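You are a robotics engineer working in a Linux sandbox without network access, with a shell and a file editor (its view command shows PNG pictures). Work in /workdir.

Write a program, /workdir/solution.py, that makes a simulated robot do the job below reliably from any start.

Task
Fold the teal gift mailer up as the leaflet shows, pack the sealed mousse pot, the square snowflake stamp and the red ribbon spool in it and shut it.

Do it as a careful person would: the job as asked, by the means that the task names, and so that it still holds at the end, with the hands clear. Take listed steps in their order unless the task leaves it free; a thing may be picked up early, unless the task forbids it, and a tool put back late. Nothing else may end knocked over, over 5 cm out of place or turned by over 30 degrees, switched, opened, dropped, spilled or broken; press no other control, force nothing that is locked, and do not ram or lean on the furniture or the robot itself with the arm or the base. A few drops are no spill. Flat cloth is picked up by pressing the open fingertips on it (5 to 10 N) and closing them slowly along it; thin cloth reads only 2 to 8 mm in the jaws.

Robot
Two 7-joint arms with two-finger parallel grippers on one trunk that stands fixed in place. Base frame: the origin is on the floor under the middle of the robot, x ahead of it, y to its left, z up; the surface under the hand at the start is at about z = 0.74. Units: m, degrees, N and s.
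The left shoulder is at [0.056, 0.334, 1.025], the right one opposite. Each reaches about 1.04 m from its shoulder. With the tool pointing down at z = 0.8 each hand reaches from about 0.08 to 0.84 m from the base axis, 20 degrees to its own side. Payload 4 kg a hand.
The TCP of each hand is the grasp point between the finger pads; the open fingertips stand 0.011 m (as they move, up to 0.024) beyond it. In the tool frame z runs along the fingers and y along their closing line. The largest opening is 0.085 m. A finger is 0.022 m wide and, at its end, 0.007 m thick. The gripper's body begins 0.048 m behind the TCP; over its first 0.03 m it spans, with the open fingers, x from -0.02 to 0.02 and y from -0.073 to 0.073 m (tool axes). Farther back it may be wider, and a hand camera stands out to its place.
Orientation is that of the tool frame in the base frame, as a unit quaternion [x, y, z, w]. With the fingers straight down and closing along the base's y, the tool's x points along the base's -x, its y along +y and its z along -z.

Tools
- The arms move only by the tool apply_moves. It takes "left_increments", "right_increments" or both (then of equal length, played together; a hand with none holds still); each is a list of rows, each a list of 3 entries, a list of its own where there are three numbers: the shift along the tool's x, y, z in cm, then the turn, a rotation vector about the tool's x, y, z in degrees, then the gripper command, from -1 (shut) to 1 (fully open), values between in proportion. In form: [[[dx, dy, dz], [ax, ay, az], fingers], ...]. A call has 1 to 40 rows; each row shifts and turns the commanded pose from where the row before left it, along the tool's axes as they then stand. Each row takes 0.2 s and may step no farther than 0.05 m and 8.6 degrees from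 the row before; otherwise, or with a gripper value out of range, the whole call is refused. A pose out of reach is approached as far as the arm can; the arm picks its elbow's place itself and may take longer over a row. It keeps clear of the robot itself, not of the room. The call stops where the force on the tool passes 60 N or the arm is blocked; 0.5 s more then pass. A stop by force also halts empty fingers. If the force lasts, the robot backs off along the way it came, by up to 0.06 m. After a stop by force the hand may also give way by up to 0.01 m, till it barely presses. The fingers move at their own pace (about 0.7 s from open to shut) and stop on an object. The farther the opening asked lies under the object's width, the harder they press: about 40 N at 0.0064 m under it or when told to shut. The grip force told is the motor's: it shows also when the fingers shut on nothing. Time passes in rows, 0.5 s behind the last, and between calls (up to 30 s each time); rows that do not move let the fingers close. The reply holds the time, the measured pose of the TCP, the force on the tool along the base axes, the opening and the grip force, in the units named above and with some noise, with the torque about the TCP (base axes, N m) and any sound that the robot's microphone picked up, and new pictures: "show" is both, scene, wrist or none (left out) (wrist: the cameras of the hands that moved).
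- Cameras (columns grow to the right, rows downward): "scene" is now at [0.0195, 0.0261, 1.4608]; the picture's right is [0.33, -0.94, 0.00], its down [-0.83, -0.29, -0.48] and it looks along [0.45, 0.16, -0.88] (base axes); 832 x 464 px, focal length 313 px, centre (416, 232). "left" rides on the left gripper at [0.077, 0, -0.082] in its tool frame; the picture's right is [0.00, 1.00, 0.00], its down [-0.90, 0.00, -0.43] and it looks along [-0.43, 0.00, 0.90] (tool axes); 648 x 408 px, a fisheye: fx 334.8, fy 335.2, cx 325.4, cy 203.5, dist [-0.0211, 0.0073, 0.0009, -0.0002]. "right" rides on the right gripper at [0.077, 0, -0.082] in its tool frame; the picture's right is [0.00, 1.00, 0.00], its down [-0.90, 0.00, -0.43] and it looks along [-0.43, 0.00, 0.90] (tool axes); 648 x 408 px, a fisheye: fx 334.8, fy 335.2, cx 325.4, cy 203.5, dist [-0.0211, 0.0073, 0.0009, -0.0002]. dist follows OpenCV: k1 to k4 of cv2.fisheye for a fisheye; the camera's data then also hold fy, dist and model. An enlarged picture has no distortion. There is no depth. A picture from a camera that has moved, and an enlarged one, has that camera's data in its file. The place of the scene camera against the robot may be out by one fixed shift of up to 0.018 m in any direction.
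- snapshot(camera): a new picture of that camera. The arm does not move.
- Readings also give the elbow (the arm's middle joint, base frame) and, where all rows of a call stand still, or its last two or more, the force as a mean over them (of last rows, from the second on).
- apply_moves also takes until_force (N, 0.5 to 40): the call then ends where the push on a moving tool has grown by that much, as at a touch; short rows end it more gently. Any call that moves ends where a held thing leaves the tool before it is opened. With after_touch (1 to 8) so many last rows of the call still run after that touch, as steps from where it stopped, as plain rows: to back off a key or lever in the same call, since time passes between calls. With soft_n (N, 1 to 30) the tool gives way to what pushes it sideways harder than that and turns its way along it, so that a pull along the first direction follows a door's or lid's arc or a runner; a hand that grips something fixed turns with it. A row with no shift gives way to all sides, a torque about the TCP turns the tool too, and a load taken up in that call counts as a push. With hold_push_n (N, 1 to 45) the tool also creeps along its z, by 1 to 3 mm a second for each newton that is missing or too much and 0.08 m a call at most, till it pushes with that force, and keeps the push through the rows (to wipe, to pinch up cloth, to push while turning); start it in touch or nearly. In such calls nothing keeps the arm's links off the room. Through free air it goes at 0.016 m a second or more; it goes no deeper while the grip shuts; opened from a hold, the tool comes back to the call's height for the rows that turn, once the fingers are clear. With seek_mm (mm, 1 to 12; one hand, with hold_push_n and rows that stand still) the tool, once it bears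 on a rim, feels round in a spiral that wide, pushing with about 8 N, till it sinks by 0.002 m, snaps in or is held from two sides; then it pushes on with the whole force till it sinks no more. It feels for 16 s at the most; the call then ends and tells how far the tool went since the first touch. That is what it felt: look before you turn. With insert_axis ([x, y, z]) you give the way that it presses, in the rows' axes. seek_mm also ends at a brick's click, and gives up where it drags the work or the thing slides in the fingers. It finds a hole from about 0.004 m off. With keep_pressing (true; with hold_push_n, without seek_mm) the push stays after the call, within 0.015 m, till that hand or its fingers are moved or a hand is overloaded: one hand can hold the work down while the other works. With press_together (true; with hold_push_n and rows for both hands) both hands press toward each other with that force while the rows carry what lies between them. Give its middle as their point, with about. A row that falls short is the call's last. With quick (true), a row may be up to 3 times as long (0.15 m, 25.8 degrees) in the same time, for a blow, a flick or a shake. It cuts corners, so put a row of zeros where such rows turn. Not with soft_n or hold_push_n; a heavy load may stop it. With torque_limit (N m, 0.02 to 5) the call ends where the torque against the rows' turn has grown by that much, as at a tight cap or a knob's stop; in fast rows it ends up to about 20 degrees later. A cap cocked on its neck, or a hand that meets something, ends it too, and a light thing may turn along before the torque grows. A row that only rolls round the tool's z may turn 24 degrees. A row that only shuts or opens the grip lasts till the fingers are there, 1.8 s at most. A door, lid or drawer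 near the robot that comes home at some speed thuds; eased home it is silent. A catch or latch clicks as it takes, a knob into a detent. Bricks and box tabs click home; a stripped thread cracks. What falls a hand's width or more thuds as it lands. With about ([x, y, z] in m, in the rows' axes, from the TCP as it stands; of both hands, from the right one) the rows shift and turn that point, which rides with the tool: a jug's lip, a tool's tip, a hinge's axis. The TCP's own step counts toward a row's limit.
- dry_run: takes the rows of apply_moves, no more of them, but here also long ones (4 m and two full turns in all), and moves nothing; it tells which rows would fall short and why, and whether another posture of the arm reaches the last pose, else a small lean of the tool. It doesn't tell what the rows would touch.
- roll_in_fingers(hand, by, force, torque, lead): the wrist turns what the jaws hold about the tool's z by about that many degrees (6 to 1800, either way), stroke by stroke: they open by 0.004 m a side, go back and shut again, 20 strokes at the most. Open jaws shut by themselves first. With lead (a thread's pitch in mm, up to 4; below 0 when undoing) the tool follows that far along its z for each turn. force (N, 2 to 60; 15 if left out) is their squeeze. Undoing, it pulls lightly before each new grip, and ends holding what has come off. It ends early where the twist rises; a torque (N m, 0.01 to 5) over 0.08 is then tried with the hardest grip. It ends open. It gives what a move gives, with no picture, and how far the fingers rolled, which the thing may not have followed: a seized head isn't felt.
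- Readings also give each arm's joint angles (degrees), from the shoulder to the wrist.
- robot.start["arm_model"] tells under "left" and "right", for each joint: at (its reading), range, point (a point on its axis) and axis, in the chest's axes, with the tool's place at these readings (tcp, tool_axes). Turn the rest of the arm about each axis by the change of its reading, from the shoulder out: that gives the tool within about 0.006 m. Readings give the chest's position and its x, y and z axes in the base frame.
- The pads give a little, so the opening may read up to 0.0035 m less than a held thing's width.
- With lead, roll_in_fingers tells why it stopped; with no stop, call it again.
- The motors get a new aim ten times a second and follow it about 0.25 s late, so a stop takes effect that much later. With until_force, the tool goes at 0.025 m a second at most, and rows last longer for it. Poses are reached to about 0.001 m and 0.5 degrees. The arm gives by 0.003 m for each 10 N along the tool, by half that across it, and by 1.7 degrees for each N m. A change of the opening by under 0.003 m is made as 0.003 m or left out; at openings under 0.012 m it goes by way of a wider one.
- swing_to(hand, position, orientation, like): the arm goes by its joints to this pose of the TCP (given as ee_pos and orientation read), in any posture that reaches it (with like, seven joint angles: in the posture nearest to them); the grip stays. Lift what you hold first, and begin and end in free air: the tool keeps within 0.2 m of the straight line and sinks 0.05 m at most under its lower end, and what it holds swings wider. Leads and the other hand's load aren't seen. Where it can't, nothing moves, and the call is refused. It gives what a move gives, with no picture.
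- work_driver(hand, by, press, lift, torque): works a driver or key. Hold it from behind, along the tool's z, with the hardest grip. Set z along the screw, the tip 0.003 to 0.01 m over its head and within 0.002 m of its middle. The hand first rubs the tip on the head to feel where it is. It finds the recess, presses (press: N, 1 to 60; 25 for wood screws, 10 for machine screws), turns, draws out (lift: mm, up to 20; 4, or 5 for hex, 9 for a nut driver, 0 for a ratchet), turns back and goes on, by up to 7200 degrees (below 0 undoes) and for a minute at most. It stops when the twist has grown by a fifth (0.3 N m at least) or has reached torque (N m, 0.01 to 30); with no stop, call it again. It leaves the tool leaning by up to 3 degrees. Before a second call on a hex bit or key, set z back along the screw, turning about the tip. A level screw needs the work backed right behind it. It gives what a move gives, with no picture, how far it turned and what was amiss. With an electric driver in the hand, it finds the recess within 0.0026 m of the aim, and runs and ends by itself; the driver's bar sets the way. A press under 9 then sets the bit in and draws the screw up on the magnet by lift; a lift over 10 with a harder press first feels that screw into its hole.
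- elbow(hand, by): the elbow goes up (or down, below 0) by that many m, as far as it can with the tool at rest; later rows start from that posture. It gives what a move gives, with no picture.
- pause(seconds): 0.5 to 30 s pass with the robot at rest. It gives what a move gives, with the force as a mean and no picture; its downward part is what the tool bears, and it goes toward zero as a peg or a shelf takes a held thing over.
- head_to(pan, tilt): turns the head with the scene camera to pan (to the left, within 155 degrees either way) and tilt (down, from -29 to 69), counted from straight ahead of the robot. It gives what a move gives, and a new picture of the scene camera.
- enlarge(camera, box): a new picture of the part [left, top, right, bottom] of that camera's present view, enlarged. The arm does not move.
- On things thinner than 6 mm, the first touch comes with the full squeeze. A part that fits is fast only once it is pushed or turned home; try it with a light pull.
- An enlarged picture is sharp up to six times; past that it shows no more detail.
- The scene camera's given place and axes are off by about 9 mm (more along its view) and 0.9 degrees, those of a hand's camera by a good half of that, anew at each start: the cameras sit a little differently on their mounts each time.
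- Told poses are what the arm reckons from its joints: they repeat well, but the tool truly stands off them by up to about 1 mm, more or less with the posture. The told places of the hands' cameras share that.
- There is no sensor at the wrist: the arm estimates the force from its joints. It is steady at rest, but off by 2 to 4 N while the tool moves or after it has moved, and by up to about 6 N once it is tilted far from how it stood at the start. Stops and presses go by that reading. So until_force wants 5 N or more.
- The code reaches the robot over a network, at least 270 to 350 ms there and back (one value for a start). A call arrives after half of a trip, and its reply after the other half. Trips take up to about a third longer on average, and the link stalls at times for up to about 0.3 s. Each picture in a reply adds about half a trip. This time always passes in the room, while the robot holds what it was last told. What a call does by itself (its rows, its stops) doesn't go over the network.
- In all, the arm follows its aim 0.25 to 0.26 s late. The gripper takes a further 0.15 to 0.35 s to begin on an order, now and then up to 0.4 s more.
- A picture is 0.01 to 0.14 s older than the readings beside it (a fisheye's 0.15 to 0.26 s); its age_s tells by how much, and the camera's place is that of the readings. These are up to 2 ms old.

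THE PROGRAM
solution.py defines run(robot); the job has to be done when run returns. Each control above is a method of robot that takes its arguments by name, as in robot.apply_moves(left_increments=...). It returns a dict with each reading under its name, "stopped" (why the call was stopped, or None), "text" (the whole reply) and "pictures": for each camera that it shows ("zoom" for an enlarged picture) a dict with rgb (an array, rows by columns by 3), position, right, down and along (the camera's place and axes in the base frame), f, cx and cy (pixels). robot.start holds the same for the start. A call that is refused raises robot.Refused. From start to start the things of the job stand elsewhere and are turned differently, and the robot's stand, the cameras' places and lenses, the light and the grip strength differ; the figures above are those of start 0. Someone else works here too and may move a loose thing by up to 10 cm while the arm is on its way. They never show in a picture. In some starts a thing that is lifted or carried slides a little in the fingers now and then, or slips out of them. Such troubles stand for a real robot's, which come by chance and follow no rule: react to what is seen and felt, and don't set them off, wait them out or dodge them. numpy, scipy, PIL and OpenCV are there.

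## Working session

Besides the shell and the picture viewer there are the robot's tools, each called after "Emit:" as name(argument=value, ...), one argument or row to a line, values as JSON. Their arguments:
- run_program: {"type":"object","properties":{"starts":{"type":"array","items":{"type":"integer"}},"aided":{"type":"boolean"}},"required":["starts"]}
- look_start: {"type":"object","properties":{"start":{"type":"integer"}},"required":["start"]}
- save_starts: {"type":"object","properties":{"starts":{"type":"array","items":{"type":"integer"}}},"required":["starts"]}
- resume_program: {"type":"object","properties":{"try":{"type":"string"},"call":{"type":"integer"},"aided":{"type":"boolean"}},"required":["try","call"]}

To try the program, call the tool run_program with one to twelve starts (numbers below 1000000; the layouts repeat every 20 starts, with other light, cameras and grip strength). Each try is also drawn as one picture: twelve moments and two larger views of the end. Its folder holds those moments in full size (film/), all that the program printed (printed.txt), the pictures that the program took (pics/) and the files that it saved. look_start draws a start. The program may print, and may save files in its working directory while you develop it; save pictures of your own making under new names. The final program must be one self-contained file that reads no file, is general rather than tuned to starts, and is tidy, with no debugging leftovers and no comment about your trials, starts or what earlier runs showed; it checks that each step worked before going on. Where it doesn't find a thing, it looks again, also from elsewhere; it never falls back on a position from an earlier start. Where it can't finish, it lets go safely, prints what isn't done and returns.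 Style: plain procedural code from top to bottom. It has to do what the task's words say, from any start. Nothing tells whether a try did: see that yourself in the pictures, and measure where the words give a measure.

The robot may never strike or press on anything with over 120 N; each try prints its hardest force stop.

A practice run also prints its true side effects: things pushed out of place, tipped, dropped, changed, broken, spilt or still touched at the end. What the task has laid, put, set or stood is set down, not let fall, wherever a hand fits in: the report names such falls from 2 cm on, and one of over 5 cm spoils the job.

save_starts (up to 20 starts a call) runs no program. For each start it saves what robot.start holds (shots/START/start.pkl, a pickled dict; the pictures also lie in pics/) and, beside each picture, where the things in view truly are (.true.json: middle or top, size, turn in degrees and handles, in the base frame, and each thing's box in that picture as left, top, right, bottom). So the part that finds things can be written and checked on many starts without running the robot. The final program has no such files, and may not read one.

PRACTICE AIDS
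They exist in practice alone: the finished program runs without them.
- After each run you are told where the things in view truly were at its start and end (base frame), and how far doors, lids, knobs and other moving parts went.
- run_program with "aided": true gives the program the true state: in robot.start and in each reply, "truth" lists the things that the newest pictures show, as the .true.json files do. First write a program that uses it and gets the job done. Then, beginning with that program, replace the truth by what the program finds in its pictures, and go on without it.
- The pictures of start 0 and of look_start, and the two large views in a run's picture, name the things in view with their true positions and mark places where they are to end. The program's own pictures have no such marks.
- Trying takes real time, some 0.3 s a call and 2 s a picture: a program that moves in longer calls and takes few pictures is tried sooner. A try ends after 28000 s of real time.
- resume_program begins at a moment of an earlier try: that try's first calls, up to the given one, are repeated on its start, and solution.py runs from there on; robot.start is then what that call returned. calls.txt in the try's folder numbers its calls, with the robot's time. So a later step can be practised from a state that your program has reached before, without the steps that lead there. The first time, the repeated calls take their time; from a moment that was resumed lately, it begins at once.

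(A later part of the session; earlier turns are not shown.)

```bash
cd /workdir/src; cat p0_model.py p1_motion.py
```

```text
"""Fold the teal gift mailer, pack the pot, the stamp and the spool in it, and shut it.

Lengths are in mm and angles in degrees. The mailer's frame has its origin on the table under
the middle of the base, x to the right, y toward the lid and z up. A side is +1 (right) or -1
(left), for a hand as well as for a part of the mailer.
"""
import re
from collections import namedtuple

import cv2
import numpy as np
from scipy.ndimage import map_coordinates
from scipy.spatial.transform import Rotation

TABLE = 740.0
SIDES = (1, -1)
SIDE = {1: "right", -1: "left"}


class Unfinished(Exception):
    """A step that could not be done."""


class Interrupted(Exception):
    """A motion that was broken off; the step is tried anew after a fresh look."""


# ---------------------------------------------------------------- geometry

def sin(a):
    return np.sin(np.radians(a))


def cos(a):
    return np.cos(np.radians(a))


def vec(*values):
    return np.array(values, float)


def rx(a):
    return np.array([[1, 0, 0], [0, cos(a), -sin(a)], [0, sin(a), cos(a)]])


def ry(a):
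    return np.array([[cos(a), 0, sin(a)], [0, 1, 0], [-sin(a), 0, cos(a)]])


def rz(a):
    return np.array([[cos(a), -sin(a), 0], [sin(a), cos(a), 0], [0, 0, 1]])


def wrapped(angle, period=360):
    return (angle + period / 2) % period - period / 2


def mirrored(points, sx=1, sy=1):
    return [(x * sx, y * sy) for x, y in points]


def symmetric(right_half):
    return right_half + mirrored(right_half[::-1], -1)


# ---------------------------------------------------------------- the mailer

CARD = 2.5
EAR = [(90, 59.6), (139, 59.6), (142.4, 63.6), (142.4, 96.3), (118, 110.3), (90, 112.5)]
OUTER = [(93.2, -57.6), (151.2, -57.6), (151.2, 57.6), (93.2, 57.6)]
TOP = [(151.2, -53.4), (158, -53.4), (158, 53.4), (151.2, 53.4)]
INNER = [(158, 53.4), (214.4, 50.5), (214.4, 40), (215.7, 39), (215.7, 20), (214.4, 19)]
WING = [(82, 117), (88, 118), (99.5, 124), (112.3, 135.5), (121.6, 148.4), (128.4, 160.5),
        (130.4, 170), (130.4, 199.8), (82, 217.4)]
FRONT = [(90.5, -56.5), (90.5, -114.6), (11.7, -114.6), (10, -108.8), (5.8, -104.7), (0.1, -103.4)]
TUCK = [(76.8, 224), (76.8, 253), (75.3, 261.3), (70.9, 268.5), (63.5, 273.4), (55, 275)]

# panel: (parent, x and y of its crease, outline), all as in the flat blank
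PANELS = {
    "base": (None, (0, 0), symmetric([(93.2, -56.5), (93.2, 56.5)])),
    "front": ("base", (0, -56.5), symmetric(FRONT)),
    "back": ("base", (0, 56.5), symmetric([(90.5, 56.5), (90.5, 114.6)])),
    "lid": ("back", (0, 114.6), symmetric([(82.2, 114.6), (82.2, 224)])),
    "tuck": ("lid", (0, 224), symmetric(TUCK)),
}
for _s, _name in SIDE.items():
    PANELS.update({
        f"{_name} front ear": ("front", (90 * _s, 0), mirrored(EAR, _s, -1)),
        f"{_name} back ear": ("back", (90 * _s, 0), mirrored(EAR, _s)),
        f"{_name} outer": ("base", (93.2 * _s, 0), mirrored(OUTER, _s)),
        f"{_name} top": (f"{_name} outer", (151.2 * _s, 0), mirrored(TOP, _s)),
        f"{_name} inner": (f"{_name} top", (158 * _s, 0),
                           mirrored(INNER + mirrored(INNER[::-1], 1, -1), _s)),
        f"{_name} wing": ("lid", (82 * _s, 0), mirrored(WING, _s)),
    })
FOLDS = [name for name in PANELS if name != "base"]
PLACE = ["x", "y", "yaw"]

# The mailer as last seen: its place in the base frame and the angle of each crease.
box = dict.fromkeys(PLACE + FOLDS, 0.0)


def panel_frames(state):
    """For each panel, the turn and shift that take it from the flat blank to where it is."""
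    frames = {"base": (np.eye(3), np.zeros(3))}
    for name in FOLDS:
        parent, (x, y), _ = PANELS[name]
        turn = ry(-np.sign(x) * state[name]) if x else rx(np.sign(y) * state[name])
        crease = vec(x, y, CARD / 2)
        above, shift = frames[parent]
        frames[name] = (above @ turn, above @ (crease - turn @ crease) + shift)
    return frames


def to_base(points, state=box):
    return np.asarray(points, float) @ rz(state["yaw"]).T + vec(state["x"], state["y"], TABLE)


def to_box(points):
    return (np.asarray(points, float) - vec(box["x"], box["y"], TABLE)) @ rz(box["yaw"])


def rim(outline, gap):
    """Points along an outline, with the outward normal at each."""
    corners = np.array(outline, float)
    ahead = np.roll(corners, -1, axis=0)
    sense = np.sign(np.sum(corners[:, 0] * ahead[:, 1] - corners[:, 1] * ahead[:, 0]))
    points, normals = [], []
    for a, b in zip(corners, ahead):
        length = np.linalg.norm(b - a)
        count = int(np.ceil(length / gap))
        points += [a + (b - a) * (i + 0.5) / count for i in range(count)]
        normals += [sense * vec(b[1] - a[1], a[0] - b[0]) / length] * count
    return np.pad(points, ((0, 0), (0, 1))), np.pad(normals, ((0, 0), (0, 1)))


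RIMS = {name: rim(panel[2], 4) for name, panel in PANELS.items()}


# ---------------------------------------------------------------- moving the hands

OPEN = 85.3
SHOULDER = {1: vec(56, -334), -1: vec(56, 334)}
DOWN = np.diag([-1.0, 1.0, -1.0])
ALONG = rz(90) @ DOWN                     # fingers down, closing along x, camera at the front
ACROSS = {1: DOWN, -1: rz(180) @ DOWN}    # fingers down, closing along y, camera on the inner side
TIP_PROFILE = [(4, 0), (6.5, 2.5), (13, 7)]    # half thickness of the shut fingers, and how far up
TIP = np.array([(x, sign * y, -up) for x in (-11, 11) for sign in SIDES for y, up in TIP_PROFILE])

# The middle of the finger tips and the tool's axes, in the mailer's frame, and the opening.
Pose = namedtuple("Pose", "tip axes gap")

robot = None
readings = {}
aims = {}    # for each hand, the place and axes of the TCP as last commanded, in the base frame
gaps = {}    # and its opening


def call(tool, **arguments):
    reply = getattr(robot, tool)(**arguments)
    readings.update(reply)
    return reply


def reading(side, name):
    return np.asarray(readings[f"{SIDE[side]}_{name}"], float)


def measured(side):
    return reading(side, "ee_pos") * 1000, Rotation.from_quat(reading(side, "orientation")).as_matrix()


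def beyond_tcp(gap):
    """The finger tips swing forward as they close."""
    return np.sqrt(57.5 ** 2 - (37 - (OPEN - gap) / 2) ** 2) - 33


def tcp_of(pose):
    axes = rz(box["yaw"]) @ pose.axes
    return to_base(pose.tip) - axes[:, 2] * beyond_tcp(pose.gap), axes


def present(side):
    place, axes = aims[side]
    return Pose(to_box(place + axes[:, 2] * beyond_tcp(gaps[side])), rz(-box["yaw"]) @ axes, gaps[side])


def moved(pose, x=0, y=0, z=0):
    return pose._replace(tip=pose.tip + (x, y, z))


def backed(pose, distance):
    return pose._replace(tip=pose.tip - pose.axes[:, 2] * distance)


def opened(pose, gap):
    return pose._replace(gap=gap)


def turned(pose, turn, about):
    return Pose(about + turn @ (pose.tip - about), turn @ pose.axes, pose.gap)


def carried(pose, state):
    """Where a pose goes if it rides along while the mailer moves to the place in state."""
    return Pose(to_box(to_base(pose.tip, state)), rz(state["yaw"] - box["yaw"]) @ pose.axes, pose.gap)


def touching(point, normal, axes):
    """The shut fingers, resting on the face through this point."""
    return Pose(vec(*point) + vec(*normal) * (-TIP @ axes.T @ normal).max(), axes, 0)


def behind(panel, x, y, axes, angles):
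    """The shut fingers against the outside of a panel, with some creases at the given angles."""
    turn, shift = panel_frames({**box, **angles})[panel]
    return touching(turn @ (x, y, 0) + shift, -turn[:, 2], axes)


def difference(a, b):
    return b[0] - a[0], Rotation.from_matrix(a[1].T @ b[1]).as_rotvec(degrees=True)


def subdivided(stations, step, turn):
    """Evenly spaced poses of the hands from their aims through the stations."""
    path, last = [], aims
    for station in stations:
        changes = {side: difference(last[side], station[side]) for side in station}
        count = max(1, *(int(np.ceil(max(np.linalg.norm(shift) / step, np.linalg.norm(spin) / turn)))
                         for shift, spin in changes.values()))
        for share in np.arange(1, count + 1) / count:
            path.append({side: (last[side][0] + shift * share, last[side][1]
                                @ Rotation.from_rotvec(spin * share, degrees=True).as_matrix())
                         for side, (shift, spin) in changes.items()})
        last = station
    return path


def rows_for(side, path):
    rows, last = [], aims[side]
    for station in path:
        shift, spin = difference(last, station[side])
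        rows.append([(shift @ last[1] / 10).tolist(), spin.tolist(), gaps[side] / OPEN * 2 - 1])
        last = station[side]
    return rows


def astray(side):
    shift, spin = difference(measured(side), aims[side])
    give = np.linalg.norm(reading(side, "force")) / 1.1
    return np.linalg.norm(shift) > 4 + give or np.linalg.norm(spin) > 6


def move(ways, step=40, turn=8, holding=False):
    """Take each hand through its poses, with the opening of its last one; returns what was told.

    step and turn are the most that a hand does in one row. With holding, losing what the
    fingers hold breaks the motion off.
    """
    ways = {side: [way] if isinstance(way, Pose) else way for side, way in ways.items()}
    gaps.update({side: float(np.clip(way[-1].gap, 0, OPEN)) for side, way in ways.items()})
    stations = [{side: tcp_of(way[min(i, len(way) - 1)]) for side, way in ways.items()}
                for i in range(max(map(len, ways.values())))]
    told, setbacks = "", 0
    while stations:
        path = subdivided(stations, step, turn)
        part, stations = path[:40], path[40:]
        reply = call("apply_moves", **{f"{SIDE[side]}_increments": rows_for(side, part) for side in ways})
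        told += reply["text"]
        aims.update(part[-1])
        stopped = reply["stopped"]
        short = [side for side in ways if stopped or astray(side)]
        aims.update({side: measured(side) for side in short})
        if stopped and (holding or "left the tool" not in stopped):
            raise Interrupted(stopped)
        if short:
            setbacks += 1
            row = re.search(r"row (\d+)", stopped or "")
            stations = path[min(int(row[1]), len(part)) - 1 if row else len(part) - 1:]
        if setbacks > 3:
            raise Interrupted("a hand does not get to its place")
    return told


def wait(seconds):
    call("pause", seconds=seconds)
```

```bash
cd /workdir/src; cat p2_vision.py p3_see.py p4_look.py
```

```text
# ---------------------------------------------------------------- pictures

# How each hand's camera sits off its told place: a turn and a shift in its own axes.
mounts = {side: np.zeros(6) for side in SIDES}


def view_of(side, picture):
    """A picture with its colours judged against the table's."""
    rgb = picture["rgb"].astype(np.float32)
    light = rgb.mean(axis=2)
    grey = np.ptp(rgb, axis=2) < 0.25 * light
    grey &= light >= np.percentile(light[grey], 60)
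    rgb *= 200 / np.median(rgb[grey], axis=0)
    red, green, blue = cv2.split(cv2.GaussianBlur(rgb, (0, 0), 0.8))
    tint = (green + blue) / 2 - red
    teal = (tint > 0.25 * green) & (tint > 9)
    table = (green > 70) & (np.abs(tint) < 0.12 * green) & (np.abs(green - blue) < 0.1 * green)
    return dict(picture, side=side, rgb=rgb, tint=tint, teal=teal, table=table)


def camera_of(view, mount=None):
    mount = mounts[view["side"]] if mount is None else mount
    axes = np.column_stack([view["right"], view["down"], view["along"]])
    turn = Rotation.from_rotvec(mount[:3], degrees=True).as_matrix()
    return np.asarray(view["position"]) * 1000 + axes @ mount[3:], axes @ turn


def project(view, points, mount=None):
    """The column and row at which the fisheye shows these points of the base frame."""
    position, axes = camera_of(view, mount)
    ray = (points - position) @ axes
    radius = np.hypot(ray[..., 0], ray[..., 1]) + 1e-9
    angle = np.minimum(np.arctan2(radius, ray[..., 2]), 1.5)
    bent = angle * np.polyval([*view["dist"][::-1], 1], angle ** 2)
    return (ray[..., :2] * (bent / radius)[..., None] * (view["f"], view["fy"])
            + (view["cx"] - 0.5, view["cy"] - 0.5))


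def sample(image, pixels):
    return map_coordinates(image, [pixels[..., 1], pixels[..., 0]], output=float, order=1)


def draw(shape, polygons):
    mask = np.zeros(shape, np.uint8)
    for polygon in polygons:
        cv2.fillPoly(mask, [np.round(polygon * 8).astype(np.int32)], 1, shift=3)
    return mask


def on_panels(state, points):
    """Points given by panel, as in the flat blank, in the base frame."""
    frames = panel_frames(state)
    return to_base(np.vstack([p @ frames[name][0].T + frames[name][1]
                              for name, p in points.items()]), state)


def silhouettes(views, state):
    points = {name: RIMS[name][0] + (0, 0, CARD / 2) for name in PANELS}
    ends = np.cumsum([len(p) for p in points.values()])[:-1]
    placed = on_panels(state, points)
    return [draw(view["teal"].shape, np.split(project(view, placed), ends)) for view in views]


def find_edges(view, state, reach):
    """Where the mailer's outline should stand against the table, the edge that the picture shows.

    Returns the points of the model by panel, the edge's pixel and normal for each of them, and
    the number of places at which the picture could have shown an edge.
    """
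    frames = panel_frames(state)
    eye = (camera_of(view)[0] - to_base((0, 0, 0), state)) @ rz(state["yaw"])
    points, out, along = {}, {}, {}
    for name, (turn, shift) in frames.items():
        spots, normals = RIMS[name]
        points[name] = spots + (0, 0, CARD * ((eye - shift) @ turn[:, 2] > 0))
        out[name] = points[name] + normals
        along[name] = points[name] + np.cross(normals, (0, 0, 1))
    pixels, out, along = (project(view, on_panels(state, p)) for p in (points, out, along))
    normal = (along - pixels)[:, ::-1] * (1, -1)
    normal *= np.sign(np.sum(normal * (out - pixels), axis=1))[:, None]
    normal /= np.linalg.norm(normal, axis=1)[:, None] + 1e-9

    def across(image, start, steps):
        return sample(image, start[:, None] + normal[:, None] * np.asarray(steps)[:, None])

    shape = silhouettes([view], state)[0]
    usable = (across(shape, pixels, (2.5, 4, 6)).max(axis=1) < 0.3) & (
        across(shape, pixels, (-2, -3.5)).min(axis=1) > 0.7)
    usable &= across(view["teal"] | view["table"], pixels, (-4, 5)).min(axis=1) > 0.5
    steps = np.arange(-reach - 4, reach + 5)
    teal, table = (across(view[kind], pixels, steps) > 0.5 for kind in ("teal", "table"))
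    leaves = teal[:, 2:-6] & teal[:, 3:-5] & ~teal[:, 4:-4] & table[:, 8:]
    nearest = np.where(leaves, np.abs(steps[4:-4]), 999).argmin(axis=1)
    pixels = pixels + normal * (steps[4:-4][nearest] - 0.5)[:, None]
    tint = across(view["tint"], pixels, np.arange(-3.5, 3.6, 0.5))
    inside, outside = tint[:, :2].mean(axis=1), tint[:, -2:].mean(axis=1)
    share = np.clip((tint - outside[:, None]) / np.maximum(inside - outside, 1)[:, None], 0, 1)
    pixels = pixels + normal * (share.sum(axis=1) * 0.5 - 3.75)[:, None]
    found = usable & leaves.any(axis=1)
    ends = np.cumsum([len(p) for p in points.values()])[:-1]
    points = {name: p[keep] for (name, p), keep in zip(points.items(), np.split(found, ends))}
    return points, pixels[found], normal[found], usable.sum()


def fit_edges(views, state, spread, calibrate=False):
    """Move the model onto the edges in the views; spread tells how far each value may be off.

    Returns the new state and the share of the outline that then lies on an edge.
    """
    keys, sides = list(spread), list(SIDES) if calibrate else []
    first = np.r_[[state[key] for key in keys], np.zeros(6 * len(sides))]
    scale = np.r_[list(spread.values()), np.tile([0.6] * 3 + [5] * 3, len(sides))]
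    values = np.r_[first[:len(keys)], *(mounts[side] for side in sides)]

    def unpack(numbers):
        return (dict(state, **dict(zip(keys, numbers))),
                {**mounts, **dict(zip(sides, numbers[len(keys):].reshape(-1, 6)))})

    def misfit(numbers, edges):
        trial, seats = unpack(numbers)
        return np.concatenate([
            np.sum((project(view, on_panels(trial, points), seats[view["side"]]) - pixels)
                   * normal, axis=1) for view, (points, pixels, normal, _) in zip(views, edges)])

    for reach in (16, 12, 8, 5, 3, 3):
        edges = [find_edges(view, unpack(values)[0], reach) for view in views]
        error = misfit(values, edges)
        slope = np.column_stack([(misfit(values + 0.01 * step, edges) - error) / 0.01
                                 for step in np.eye(len(values))]) * scale
        change = np.zeros(len(values))
        for _ in range(5):
            weight = 0.3 / (1 + ((error + slope @ change) / (reach / 4)) ** 2)
            change = -np.linalg.solve((slope.T * weight) @ slope + np.eye(len(values)),
                                      slope.T @ (weight * error) + (values - first) / scale)
        values = values + change * scale
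        mounts.update(unpack(values)[1])
    close = np.sum(np.abs(misfit(values, edges)) < 1.5)
    return unpack(values)[0], close / max(sum(edge[3] for edge in edges), 40)


def overlap(views, state):
    """How well the model covers what is teal and leaves the table bare."""
    return sum(float(view["evidence"][shape > 0].sum())
               for view, shape in zip(views, silhouettes(views, state)))


def scanned(views, state, choices):
    """The state with the best of several sets of values."""
    return max((dict(state, **choice) for choice in choices), key=lambda trial: overlap(views, trial))


# ---------------------------------------------------------------- the table and what is on it

# name: (width, height)
POT, STAMP, SPOOL = "mousse pot", "snowflake stamp", "ribbon spool"
SIZES = {POT: (46, 25), STAMP: (40, 24), SPOOL: (44, 23)}
CELL = 5
GRID = np.stack(np.meshgrid(np.arange(100.0, 1100, CELL), np.arange(-700.0, 950, CELL), [TABLE],
                            indexing="ij"), axis=-1)[:, :, 0]

# The table's front edge, and points of whatever else is teal.
room = {"edge": 0.0, "clutter": np.zeros((0, 3))}
items = {}    # name: (middle in the base frame, turn) as last seen


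def disc(radius):
    return cv2.getStructuringElement(cv2.MORPH_ELLIPSE, (2 * radius + 1,) * 2)


def photo(side):
    view = view_of(side, call("snapshot", camera=SIDE[side])["pictures"][SIDE[side]])
    return with_evidence(view)


def with_evidence(view):
    """Mark each pixel as mailer (1), table (-1) or neither; other teal things count as neither."""
    spots = np.round(project(view, room["clutter"])).astype(int)
    spots = spots[np.all((spots >= 0) & (spots < view["teal"].shape[::-1]), axis=1)]
    hidden = np.zeros(view["teal"].shape, np.uint8)
    hidden[spots[:, 1], spots[:, 0]] = 1
    clear = cv2.dilate(hidden, disc(8)) == 0
    teal, table = view["teal"] & clear, view["table"] & clear
    return dict(view, teal=teal, table=table, evidence=teal.astype(np.int8) - table)


def from_above(views, kind):
    """The cells of the grid that any view shows to be of this kind."""
    return np.any([sample(view[kind], project(view, GRID)) > 0.5 for view in views], axis=0)


def footprint(state, origin, shape):
    points = on_panels(state, {name: RIMS[name][0] for name in PANELS})
    ends = np.cumsum([len(RIMS[name][0]) for name in PANELS])[:-1]
    return draw(shape, np.split((points[:, 1::-1] - origin[1::-1]) / CELL, ends))


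def find_blank(views):
    """Search the whole table for the flat blank; returns its state and how well it fits."""
    evidence = from_above(views, "teal").astype(np.float32) - from_above(views, "table")
    best = (-np.inf, None)
    for yaw in range(-180, 180, 5):
        state = dict(dict.fromkeys(box, 0.0), yaw=yaw)
        shape = footprint(state, vec(-320, -320), (129, 129))
        kernel = 1.5 * shape - 0.5 * cv2.dilate(shape, disc(5))
        score = cv2.filter2D(evidence, -1, kernel, borderType=cv2.BORDER_CONSTANT)
        x, y, _ = GRID[np.unravel_index(score.argmax(), score.shape)]
        best = max(best, (score.max(), dict(state, x=x, y=y)), key=lambda pair: pair[0])
    return fit_edges(views, best[1], {"x": 20, "y": 20, "yaw": 5}, calibrate=True)


def map_room(views):
    """Note the table's front edge; returns how far each cell is from any obstacle."""
    blank = cv2.dilate(footprint(box, GRID[0, 0], GRID.shape[:2]), disc(3)) > 0
    table, teal = from_above(views, "table"), from_above(views, "teal")
    near = np.abs(GRID[0, :, 1] - box["y"]) < 350
    bare = np.mean((table | blank)[:, near], axis=1) > 0.6
    row = int((box["x"] - GRID[0, 0, 0]) / CELL)
    while row > 0 and bare[row - 1]:
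        row -= 1
    room["edge"] = GRID[row, 0, 0]
    teal = cv2.morphologyEx((teal & ~blank).astype(np.uint8), cv2.MORPH_OPEN, disc(1)) > 0
    room["clutter"] = np.vstack([GRID[teal], GRID[teal & ~table] + (0, 0, 50)])
    things = (teal | ~table & ~blank) & (GRID[..., 0] > room["edge"] + 20)
    things = cv2.morphologyEx(things.astype(np.uint8), cv2.MORPH_OPEN, disc(1))
    return cv2.distanceTransform(1 - things, cv2.DIST_L2, 5) * CELL


def find_item(view, name, around, radius):
    """An item's middle and turn, if the view shows it within radius of a place."""
    cell, (width, height) = 1.5, SIZES[name]
    steps = np.arange(-radius - 75, radius + 75, cell)
    grid = np.stack(np.meshgrid(around[0] + steps, around[1] + steps, [TABLE + height / 2],
                                indexing="ij"), axis=-1)[:, :, 0]
    pixels = project(view, grid).astype(np.float32)
    red, green, blue = cv2.split(cv2.remap(view["rgb"], pixels, None, cv2.INTER_LINEAR))
    warm = (red > 45) & (green > 0.72 * red) & (green < 0.96 * red)
    colours = {POT: warm & (blue < 0.58 * red),
               STAMP: warm & (blue >= 0.58 * red) & (blue < 0.86 * red),
               SPOOL: (red > 45) & (green < 0.6 * red) & (blue > 0.9 * green)}
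    colours = {key: cv2.morphologyEx(mask.astype(np.float32), cv2.MORPH_OPEN, disc(1))
               for key, mask in colours.items()}

    def mean(image, size):
        return cv2.blur(image, (int(size / cell) | 1,) * 2)

    own, others = colours[name], sum(colours.values()) - colours[name]
    score = mean(own, 44) - 0.7 * mean(others, 44) - 1.2 * mean(own, 130)
    score[(np.hypot(*np.meshgrid(steps, steps)) > radius) | (grid[..., 0] < room["edge"] + 15)] = 0
    if score.max() < 0.12:
        return None
    middle = grid[np.unravel_index(score.argmax(), score.shape)]
    blob = (own + (name == STAMP) * colours[POT] > 0) & (np.linalg.norm(grid - middle, axis=2) < 42)
    parts = cv2.connectedComponents(cv2.dilate(blob.astype(np.uint8), disc(2)))[1]
    blob &= np.isin(parts, parts[blob & (own > 0) & (np.linalg.norm(grid - middle, axis=2) < 30)])
    shape = draw(blob.shape, [cv2.convexHull(np.argwhere(blob)[:, ::-1].astype(np.int32))[:, 0]]) > 0
    middle, eye = grid[shape].mean(axis=0), camera_of(view)[0]
    if not 600 < shape.sum() * cell ** 2 < 4000:
        return None

    def cube_overlap(turn):
        corners = np.array([(x, y, z) for x in SIDES for y in SIDES for z in SIDES])
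        rays = middle + corners * (width / 2, width / 2, height / 2) @ rz(turn).T - eye
        flat = eye + rays * (middle[2] - eye[2]) / rays[:, 2:]
        hull = cv2.convexHull(((flat - grid[0, 0])[:, 1::-1] / cell).astype(np.float32))[:, 0]
        return -np.sum(draw(shape.shape, [hull]) != shape)

    return middle, max(range(-45, 45, 2), key=cube_overlap) if name == STAMP else 0


def note_items(views):
    """Take each item's place from the view that shows it most nearly from above."""
    for name in SIZES:
        sights = [(find_item(view, name, (600, 100), 600), camera_of(view)[0]) for view in views]
        sights = [(np.linalg.norm((found[0] - eye)[:2]), found) for found, eye in sights if found]
        if sights:
            items[name] = min(sights, key=lambda sight: sight[0])[1]


# ---------------------------------------------------------------- looking

POSTURE = [-20, 33, -50, 82, 24, 78, 148]    # elbow up and out, for either arm


def lookout(side):
    return Pose(vec(side * 175, 40, 270), ry(side * 25) @ rx(-10) @ ALONG, OPEN)


def parked(side, gap=0):
    return Pose(vec(side * 210, -40, 130), ry(side * 15) @ ALONG, gap)


def take_posture(side, pose):
    place, axes = tcp_of(pose)
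    call("swing_to", hand=SIDE[side], position=(place / 1000).tolist(),
         orientation=Rotation.from_matrix(axes).as_quat().tolist(), like=POSTURE)
    aims[side] = measured(side)


def survey():
    """Find the blank, the items and the free part of the table; returns the clearance map."""
    box.update(x=500, y=130, yaw=-90)
    for side in (-1, 1):
        take_posture(side, Pose(vec(side * 220, 0, 290), ALONG, OPEN))
    for outward in (0, 130, -60):
        views = []
        for y, tilt in ((-60, -25), (40, 8)):
            move({side: Pose(vec(side * (220 + outward), y, 290), rx(tilt) @ ALONG, OPEN) for side in SIDES})
            views += [photo(side) for side in SIDES]
        state, share = find_blank(views)
        if share > 0.7:
            box.update(state)
            clearance = map_room(views)
            note_items(views)
            return clearance
    raise Unfinished("the flat mailer was not found")


def locate(views, changed=()):
    """Update the mailer from these views; the changed creases may stand at any angle."""
    spread = {**dict.fromkeys(FOLDS, 2), **dict.fromkeys(changed, 10), "x": 10, "y": 10, "yaw": 4}
    state = dict(box)
    for wide in (False, True):
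        if wide:
            shifts = range(-132, 133, 22)
            state = scanned(views, box, [{"x": box["x"] + x, "y": box["y"] + y, "yaw": box["yaw"] + a}
                                         for x in shifts for y in shifts for a in (-24, 0, 24)])
        for size in (8, 3):
            for key in PLACE:
                state = scanned(views, state, [{key: state[key] + size * i / (2 if key == "yaw" else 1)}
                                               for i in (0, -1, 1, -2, 2, -3, 3)])
            for key in changed:
                angles = sorted(range(0, 130, size), key=lambda a: abs(a - state[key]))
                state = scanned(views, state, [{key: a} for a in angles if size == 8 or abs(a - state[key]) < 13])
        state, share = fit_edges(views, state, spread)
        if share > 0.7:
            box.update(state)
            return True
    return False


def look(expected=None):
    """Measure the mailer with both hand cameras; expected gives the creases that were worked on."""
    expected = expected or {}
    box.update(expected)
    for offset in ((0, 0, 0), (0, -60, 30), (0, 30, 60)):
        move({side: moved(lookout(side), *offset) for side in SIDES})
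        aims.update({side: measured(side) for side in SIDES})
        views = [photo(side) for side in SIDES]
        if locate(views, list(expected)):
            return views
    raise Unfinished("the mailer is lost from sight")


def calibrate():
    """Learn how the cameras sit on the hands, from the flat blank seen from all round."""
    for _ in range(3):
        views = look()
        for side in SIDES:
            for y, z, spin in ((50, 190, 90), (30, 170, 180)):
                move({side: Pose(vec(side * 45, y, z), ry(side * 10) @ rz(-side * spin) @ ALONG, OPEN)})
                views.append(photo(side))
            move({side: [Pose(vec(side * 100, 40, 230), ACROSS[side], OPEN), lookout(side)]})
        state, share = fit_edges(views, box, {"x": 20, "y": 20, "yaw": 5}, calibrate=True)
        if share > 0.85:
            box.update(state)
            return
    raise Unfinished("the pictures of the flat mailer do not agree")


def approach(ways):
    """Move up to the mailer, and make sure that it still is where it was seen."""
    move(ways)
    views = [photo(side) for side in ways]
    wrong = known = 0
    for view, shape in zip(views, silhouettes(views, box)):
        wrong += np.sum(view["table"] & (cv2.erode(shape, disc(12)) > 0))
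        wrong += np.sum(view["teal"] & (cv2.dilate(shape, disc(12)) == 0))
        known += np.sum(view["teal"] | (shape > 0))
    return wrong / max(known, 1)
```

```bash
cd /workdir/src; cat -n p5_fold.py
```

```text
     1	
     2	
     3	# ---------------------------------------------------------------- placing the mailer
     4	
     5	def work_place(clearance):
     6	    """Where the blank can be turned, and lie with its front wall toward the robot."""
     7	    edge = room["edge"]
     8	
     9	    def cost(x, y):
    10	        row, column = ((vec(x + 80, y) - GRID[0, 0, :2]) / CELL).astype(int)
    11	        flaps = min(clearance[row - 16, column + side * 45] for side in SIDES)
    12	        return (abs(x - 480) + abs(y - 140) + 20 * max(0, 265 - clearance[row, column])
    13	                + 5 * max(0, 55 - flaps))
    14	
    15	    x, y = min(((x, y) for x in np.arange(edge + 145, edge + 200, 10) for y in range(0, 300, 10)),
    16	               key=lambda place: cost(*place))
    17	    return dict(box, x=x, y=y, yaw=-90)
    18	
    19	
    20	def off_place(goal, shift, turn):
    21	    return (np.hypot(goal["x"] - box["x"], goal["y"] - box["y"]) > shift
    22	            or abs(wrapped(goal["yaw"] - box["yaw"])) > turn)
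    23	
    24	
    25	def drag_blank(goal):
    26	    """One stroke toward the goal, with open fingers pressed on a side flap."""
    27	    middle = vec(0, 80, 0)
    28	    turn = np.clip(1.08 * wrapped(goal["yaw"] - box["yaw"]), -85, 85)
    29	    states = []
    30	    for shift, spin in ((0, 0), (0.5, 0), (1, 0), *((1, share) for share in np.linspace(0.2, 1, 5))):
    31	        yaw = box["yaw"] + turn * spin
    32	        x, y, _ = to_base(middle) + shift * (to_base(middle, goal) - to_base(middle)) - rz(yaw) @ middle
    33	        states.append({"x": x, "y": y, "yaw": yaw})
    34	
    35	    def strain(choice):
    36	        side, flap = choice
    37	        spots = np.array([to_base((122 * flap, 0, 0), state)[:2] for state in states])
    38	        return np.max(np.abs(np.linalg.norm(spots - SHOULDER[side], axis=1) - 480)
    39	                      + 0.7 * np.maximum(0, side * (spots[:, 1] - goal["y"]))
    40	                      + 10 * np.maximum(0, room["edge"] + 50 - spots[:, 0]))
    41	
    42	    side, flap = min(((side, flap) for side in SIDES for flap in SIDES), key=strain)
    43	    roll = wrapped(box["yaw"] + turn / 2 + side * 110, 180) - side * 110 - turn / 2
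    44	
    45	    def above(x, y, z, spin):
    46	        return Pose(to_box((x, y, TABLE + z)), rz(spin - box["yaw"]) @ DOWN, OPEN)
    47	
    48	    press = Pose(vec(122 * flap, 0, -5), rz(roll - box["yaw"]) @ DOWN, OPEN)
    49	    move({side: [above(*to_base(press.tip)[:2], 220, roll / 2), moved(press, z=40)],
    50	          -side: above(goal["x"], goal["y"] + side * 330, 290, 0)})
    51	    move({side: moved(press, z=13)})
    52	    move({side: press}, step=4)
    53	    move({side: [carried(press, state) for state in states]}, step=20, turn=5)
    54	    end = present(side)
    55	    move({side: moved(end, z=30)}, step=10)
    56	    move({side: above(*to_base(end.tip)[:2], 220, (roll + turn) / 2)})
    57	    box.update(states[-1])
    58	    move({side: above(goal["x"], goal["y"] - side * 220, 290, 0) for side in SIDES})
    59	    state, share = find_blank([photo(side) for side in SIDES])
    60	    if share > 0.7:
    61	        box.update(state)
    62	
    63	
    64	def at_front(side, angle, gap):
    65	    """The fingers astride the front wall while it stands at this angle."""
    66	    upright = Pose(vec(side * 40, -56.5, 28), ry(side * 22) @ ACROSS[side], gap)
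    67	    return turned(upright, rx(90 - angle), vec(0, -56.5, CARD / 2))
    68	
    69	
    70	def shift_box(goal):
    71	    """Slide the mailer to the goal by its front wall."""
    72	    grip = at_front(1, box["front"], 30)
    73	    approach({1: [parked(1), backed(grip, 100), backed(grip, 45)]})
    74	    move({1: grip}, step=15)
    75	    move({1: opened(grip, 0)})
    76	    move({1: carried(opened(grip, 0), goal)}, step=12, turn=3)
    77	    box.update({key: goal[key] for key in PLACE})
    78	    move({1: grip})
    79	    move({1: [backed(grip, 100), parked(1, 30)]})
    80	    look()
    81	
    82	
    83	# ---------------------------------------------------------------- front and back walls
    84	
    85	def pressing(x, y, axes):
    86	    """The shut fingers resting on the card that lies on the table."""
    87	    return touching((x, y, CARD), (0, 0, 1), axes)
    88	
    89	
    90	def hooked(crease, outward, length, angle, axes, depth, push):
    91	    """The open hand with one pad against the edge of a wall, which is raised by angle.
    92	
    93	    The finger tip reaches past the edge by depth, and is aimed toward the crease by push.
    94	    """
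    95	    def radial(a):
    96	        return vec(0, outward * cos(a), sin(a))
    97	
    98	    edge = vec(*crease, CARD / 2) + length * radial(angle) + CARD / 2 * radial(angle - 90)
    99	    tilt = np.degrees(np.arctan2(-axes[1, 2] * outward, -axes[2, 2]))
   100	    tip = edge - depth * radial(max(angle, 90 - tilt)) - push * radial(min(angle, 30))
   101	    return Pose(tip - axes[:, 1] * np.sign(axes[1, 1] * outward) * OPEN / 2, axes, OPEN)
   102	
   103	
   104	def raise_front(effort):
   105	    """Lift the flat front wall by friction on its edge, take it anew from below and fold it over."""
   106	    def hook(angle, push, depth, tilt=18):
   107	        axes = ry(np.interp(angle, (55, 90), (0, 18))) @ rx(tilt) @ ACROSS[1]
   108	        return hooked((np.interp(angle, (55, 90), (25, 55)), -56.5), -1, 58.7, angle, axes, depth, push)
   109	
   110	    hold, start, push = pressing(0, 10, ry(-27) @ rx(-24) @ ALONG), hook(0, -7, 1.2, 6), 11 + 1.5 * effort
   111	    approach({-1: [moved(hold, z=80), moved(hold, z=12)], 1: [moved(start, z=80), moved(start, z=12)]})
   112	    move({-1: moved(hold, z=-17), 1: start}, step=4)
   113	    if box["front"] < 12:
   114	        move({-1: moved(hold, y=-7, z=-17), 1: hook(0, push, 1.2, 6)}, step=3)
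   115	        move({1: [hook(angle, push, 1.2, 6) for angle in range(4, 50, 4)]}, step=4)
   116	        move({-1: moved(hold, y=-2, z=-17), 1: [hook(48, -8, 0, 6), hook(30, -8, 0)]}, step=10)
   117	    move({1: hook(14, -8, 12)}, step=10)
   118	    move({1: [hook(angle, np.interp(angle, (30, 60), (6, 3)), 12) for angle in (14, 20, 25, 30, 35, 40)]}, step=6)
   119	    move({1: [hook(angle, np.interp(angle, (30, 60), (6, 3)), 12) for angle in (*range(50, 140, 10), 141)]}, step=10)
   120	    wait(5 + 3 * effort)
   121	    move({1: [hook(angle, 0, 12) for angle in range(125, 60, -15)]}, step=15)
   122	    move({1: moved(hook(65, 0, 12), 20, -10, 70), -1: moved(hold, z=90)})
   123	    look({"front": 82})
   124	
   125	
   126	def raise_back(effort):
   127	    """The same for the back wall, which is taken by the far edge of the lid's left wing."""
   128	    def hook(angle, push, depth, tilt=18):
   129	        axes = (ry(-np.interp(angle, (55, 80), (0, 12))) @ rz(np.interp(angle, (55, 80), (20, 0)))
   130	                @ rx(-tilt) @ ACROSS[-1])
   131	        return hooked((-107, 56.5), 1, 151.7, angle, axes, depth, push)
   132	
   133	    hold, start, push = pressing(10, 10, ry(33) @ ALONG), hook(0, -7, 1.2, 6), 5 + 1.5 * effort
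   134	    approach({1: [moved(hold, z=90), moved(hold, z=12)], -1: [moved(start, z=90), moved(start, z=12)]})
   135	    move({1: moved(hold, z=-14), -1: start}, step=4)
   136	    if box["back"] < 6:
   137	        move({-1: hook(0, push, 1.2, 6)}, step=3)
   138	        move({-1: [hook(angle, push, 1.2, 6) for angle in (2, 4, 7, *range(10, 45, 5))]}, step=10)
   139	        move({-1: [hook(angle, -10, 0, 18 - 0.3 * angle) for angle in (40, 30, 20, 10)]}, step=20)
   140	    move({-1: hook(6, -10, 14)}, step=20)
   141	    move({-1: [hook(angle, np.interp(angle, (30, 60), (4, 0)), np.interp(angle, (30, 60), (14, 20)))
   142	               for angle in (6, *range(10, 45, 5), 50, 60, 70, 78)]}, step=12)
   143	    wait(2)
   144	    move({-1: [hook(angle, 0, 20) for angle in (70, 60, 50, 40, 32)]}, step=20)
   145	    aside = pressing(138, 0, ry(35) @ ALONG)    # the lid needs the room over the base
   146	    move({1: [moved(hold, z=12), moved(aside, z=12)]}, step=30)
   147	    move({1: moved(aside, z=-12)}, step=4)
   148	    move({-1: [hook(angle, 0, 22) for angle in (*range(40, 150, 10), 147)]}, step=20)
   149	    wait(8 + 3 * effort)
   150	    move({-1: [hook(angle, 0, 22) for angle in (*range(130, 70, -10), 75)]}, step=25)
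   151	    move({-1: moved(hook(75, 0, 22), -90, 0, 20), 1: moved(aside, x=40, z=80)})
   152	    look({"back": 80, "lid": 0, "front": box["front"]})
   153	
   154	
   155	# ---------------------------------------------------------------- ears
   156	
   157	def steadying(side):
   158	    """The way of a shut hand down to the base between the long walls, and its pose on the base."""
   159	    hold = pressing(side * 24, 0, ry(side * 17) @ ALONG)
   160	    return [parked(side), Pose(hold.tip + (0, -15, 90), ry(side * 17) @ rx(5) @ ALONG, 0), moved(hold, z=12)], hold
   161	
   162	
   163	def fold_ears(side, effort):
   164	    way, hold = steadying(-side)
   165	    ears = {wall: f"{SIDE[side]} {name} ear" for wall, name in ((1, "back"), (-1, "front"))}
   166	    ears = {wall: ear for wall, ear in ears.items() if box[ear] < EAR_IN}
   167	    most = 160 + 6 * effort
   168	
   169	    def push(wall, angle):
   170	        lean = np.interp(angle, (60, 130), (45, 35)) if wall > 0 else 20
   171	        axes = ry(side * lean) @ rx(np.interp(angle, (30, 130), (-8, 14) if wall > 0 else (8, -4))) @ ALONG
   172	        return behind(ears[wall], side * 130, wall * np.interp(angle, (0, 90, 150), (80, 74, 80)), axes,
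   173	                      {ears[wall]: angle})
   174	
   175	    for number, wall in enumerate(ears):
   176	        start = push(wall, -20)
   177	        near = moved(start, x=side * 50, z=20)
   178	        if number == 0:
   179	            approach({side: [parked(side), near], -side: way})
   180	        else:
   181	            move({side: [moved(present(side), x=side * 30), near]}, step=30)
   182	        move({side: start, -side: moved(hold, z=-8)}, step=8)
   183	        move({side: [push(wall, angle) for angle in (*range(0, most, 15), most)]}, step=12)
   184	        wait(5)
   185	        move({side: [*(push(wall, angle) for angle in range(most - 15, 60, -15)),
   186	                     moved(push(wall, 60), x=side * 25, z=15)]}, step=15)
   187	    move({side: parked(side), -side: way[::-1]})
   188	    look({"back": box["back"] - 4, "front": box["front"] - 4, **dict.fromkeys(ears.values(), 92)})
   189	
   190	
   191	def stand_walls():
   192	    """Folding the ears leaves the long walls leaning out; push them upright again."""
   193	    def push_back(angle):
   194	        return behind("right wing", 102, 186, ry(25) @ rx(-5) @ ALONG, {"back": angle})
   195	
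   196	    def push_front(angle):
   197	        return behind("front", 50, -101, ry(20) @ rx(10) @ ALONG, {"front": angle})
   198	
   199	    way, hold = steadying(-1)
   200	    back, front = min(box["back"], 72) - 12, min(box["front"], 70) - 15
   201	    approach({1: [moved(push_back(back), 100, -60), moved(push_back(back), 90), push_back(back)], -1: way})
   202	    move({-1: moved(hold, z=-10)}, step=8)
   203	    move({1: [push_back(angle) for angle in (70, 80, 90, 100)]}, step=15)
   204	    move({1: [push_back(85), push_back(70), moved(push_back(70), 90)]}, step=30)
   205	    move({1: [parked(1), moved(push_front(front), 40, -10, 60), push_front(front)]})
   206	    move({1: [push_front(angle) for angle in (70, 80, 90, 98)]}, step=8)
   207	    move({1: [push_front(85), push_front(65), moved(push_front(65), 40, -10, 70)]}, step=20)
   208	    move({1: parked(1), -1: way[::-1]})
   209	    look({"back": 80, "front": 80})
   210	
   211	
   212	# ---------------------------------------------------------------- side walls
   213	
   214	def under_flap(side, angle):
   215	    """The shut fingers under the end of a side flap that is raised by angle."""
   216	    def radial(a):
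   217	        return vec(side * cos(a), 0, sin(a))
   218	
   219	    axes = ry(side * 40) @ ALONG
   220	    contact = vec(side * 93.2, 0, 0) + 122 * radial(angle) - 20 * radial(max(angle, 50))
   221	    return Pose(contact + 13 * radial(-40) + 7 * axes[:, 2], axes, 0)
   222	
   223	
   224	def rolling(side, outer, roll, lean, reach, gap=None):
   225	    """One finger tip on the inner wall, reach from its crease; without gap, the other on the outer wall."""
   226	    name = SIDE[side]
   227	    turn, shift = panel_frames({**box, f"{name} outer": outer, f"{name} top": roll / 2,
   228	                                f"{name} inner": roll / 2})[f"{name} inner"]
   229	    axes, out, normal = ry(side * lean) @ ALONG, vec(side * cos(lean), 0, -sin(lean)), -turn[:, 2]
   230	    tip = turn @ (side * (158 + reach), 0, 0) + shift
   231	    tip += normal * max((y * out + up * axes[:, 2]) @ normal for y, up in [(0, 0), *TIP_PROFILE])
   232	    if gap is None:
   233	        gap = (94.7 - side * tip[0] + 37.5 * max(0, -sin(lean))) / cos(lean)
   234	    return Pose(tip + out * gap / 2, axes, gap)
   235	
   236	
   237	def press_tabs(side):
   238	    """Pinch the double wall and press its top with the palm; tells whether the tabs clicked."""
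   239	    def astride(z, gap):
   240	        return Pose(vec(side * 89.8, 37, z), rx(48) @ ALONG, gap)
   241	
   242	    told = move({side: opened(present(side), 13.5)})
   243	    told += move({side: [Pose(vec(side * 89.8, 0, 24), ALONG, 13.5), astride(27, 13.5)]}, step=5, turn=5)
   244	    for z in (27, 21, 15, 12, 9, 6, 3):
   245	        told += move({side: astride(z, 8.5)}, step=3)
   246	        if "click" in told:
   247	            break
   248	    move({side: astride(26, 8.5)}, step=5)
   249	    return "click" in told
   250	
   251	
   252	def fold_side(side, effort):
   253	    """Raise a side flap over the ears, roll its inner wall into the box and press its tabs home."""
   254	    outer, top, inner = (f"{SIDE[side]} {part}" for part in ("outer", "top", "inner"))
   255	    front, raised, rolled = box["front"], box[outer], box[top] + box[inner]
   256	    grip, hold = at_front(-side, front, 30), at_front(-side, 90, 0)
   257	    flat = raised < 35
   258	    if flat:
   259	        start = moved(under_flap(side, 15), x=side * 22)
   260	    else:
   261	        start = rolling(side, raised - 8, rolled - 12, 35, 40, 57)
   262	    approach({-side: [parked(-side), backed(grip, 110), backed(grip, 50)],
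   263	              side: [parked(side), moved(start, z=100), moved(start, z=40)]})
   264	    move({-side: grip, side: start}, step=15)
   265	    move({-side: opened(grip, 0)})
   266	    if flat:    # tip the whole mailer, so that the flap leaves the table
   267	        tipped = turned(at_front(-side, front - 5, 0), ry(-side * 4.5), hold.tip)
   268	        move({-side: moved(tipped, z=15 + 3 * effort)}, step=6)
   269	        move({side: under_flap(side, 15)}, step=10)
   270	    move({-side: moved(hold, z=-3)}, step=6)
   271	    if flat:
   272	        move({side: [under_flap(side, angle) for angle in range(20, 80, 10)]}, step=12)
   273	        move({side: rolling(side, 65, 8, 35, 44, 57)}, step=10)
   274	    move({side: [rolling(side, angle, max(roll, min(rolled, 90)), 35, np.interp(roll, (30, 90), (44, 36)), 57)
   275	                 for angle, roll in ((80, 12), *((91, roll) for roll in range(15, 91, 15)))]}, step=10)
   276	    told = ""
   277	    # From 150 degrees on the inner finger slides upward, which lifts the tabs over the base.
   278	    for roll, lean, reach in ((105, 27, 37), (120, 15, 40), (135, 0, 45), (150, -8, 47), (160, -5, 45),
   279	                              (170, 0, 43), (180, 2, 42)):
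   280	        told += move({side: rolling(side, 90, roll, lean, reach)}, step=3, turn=2)
   281	    if "click" not in told:
   282	        press_tabs(side)
   283	    loose = opened(present(side), 30)
   284	    move({side: loose, -side: opened(hold, 30)})
   285	    move({side: [moved(backed(loose, 30), z=50), parked(side, 30)],
   286	          -side: [backed(hold, 70), parked(-side, 30)]}, step=30)
   287	    ears = [f"{SIDE[side]} {wall} ear" for wall in ("front", "back")]
   288	    box.update(dict.fromkeys(ears, 90))
   289	    look({outer: 90, top: 90, inner: 90, "front": 89, "back": 89})
```

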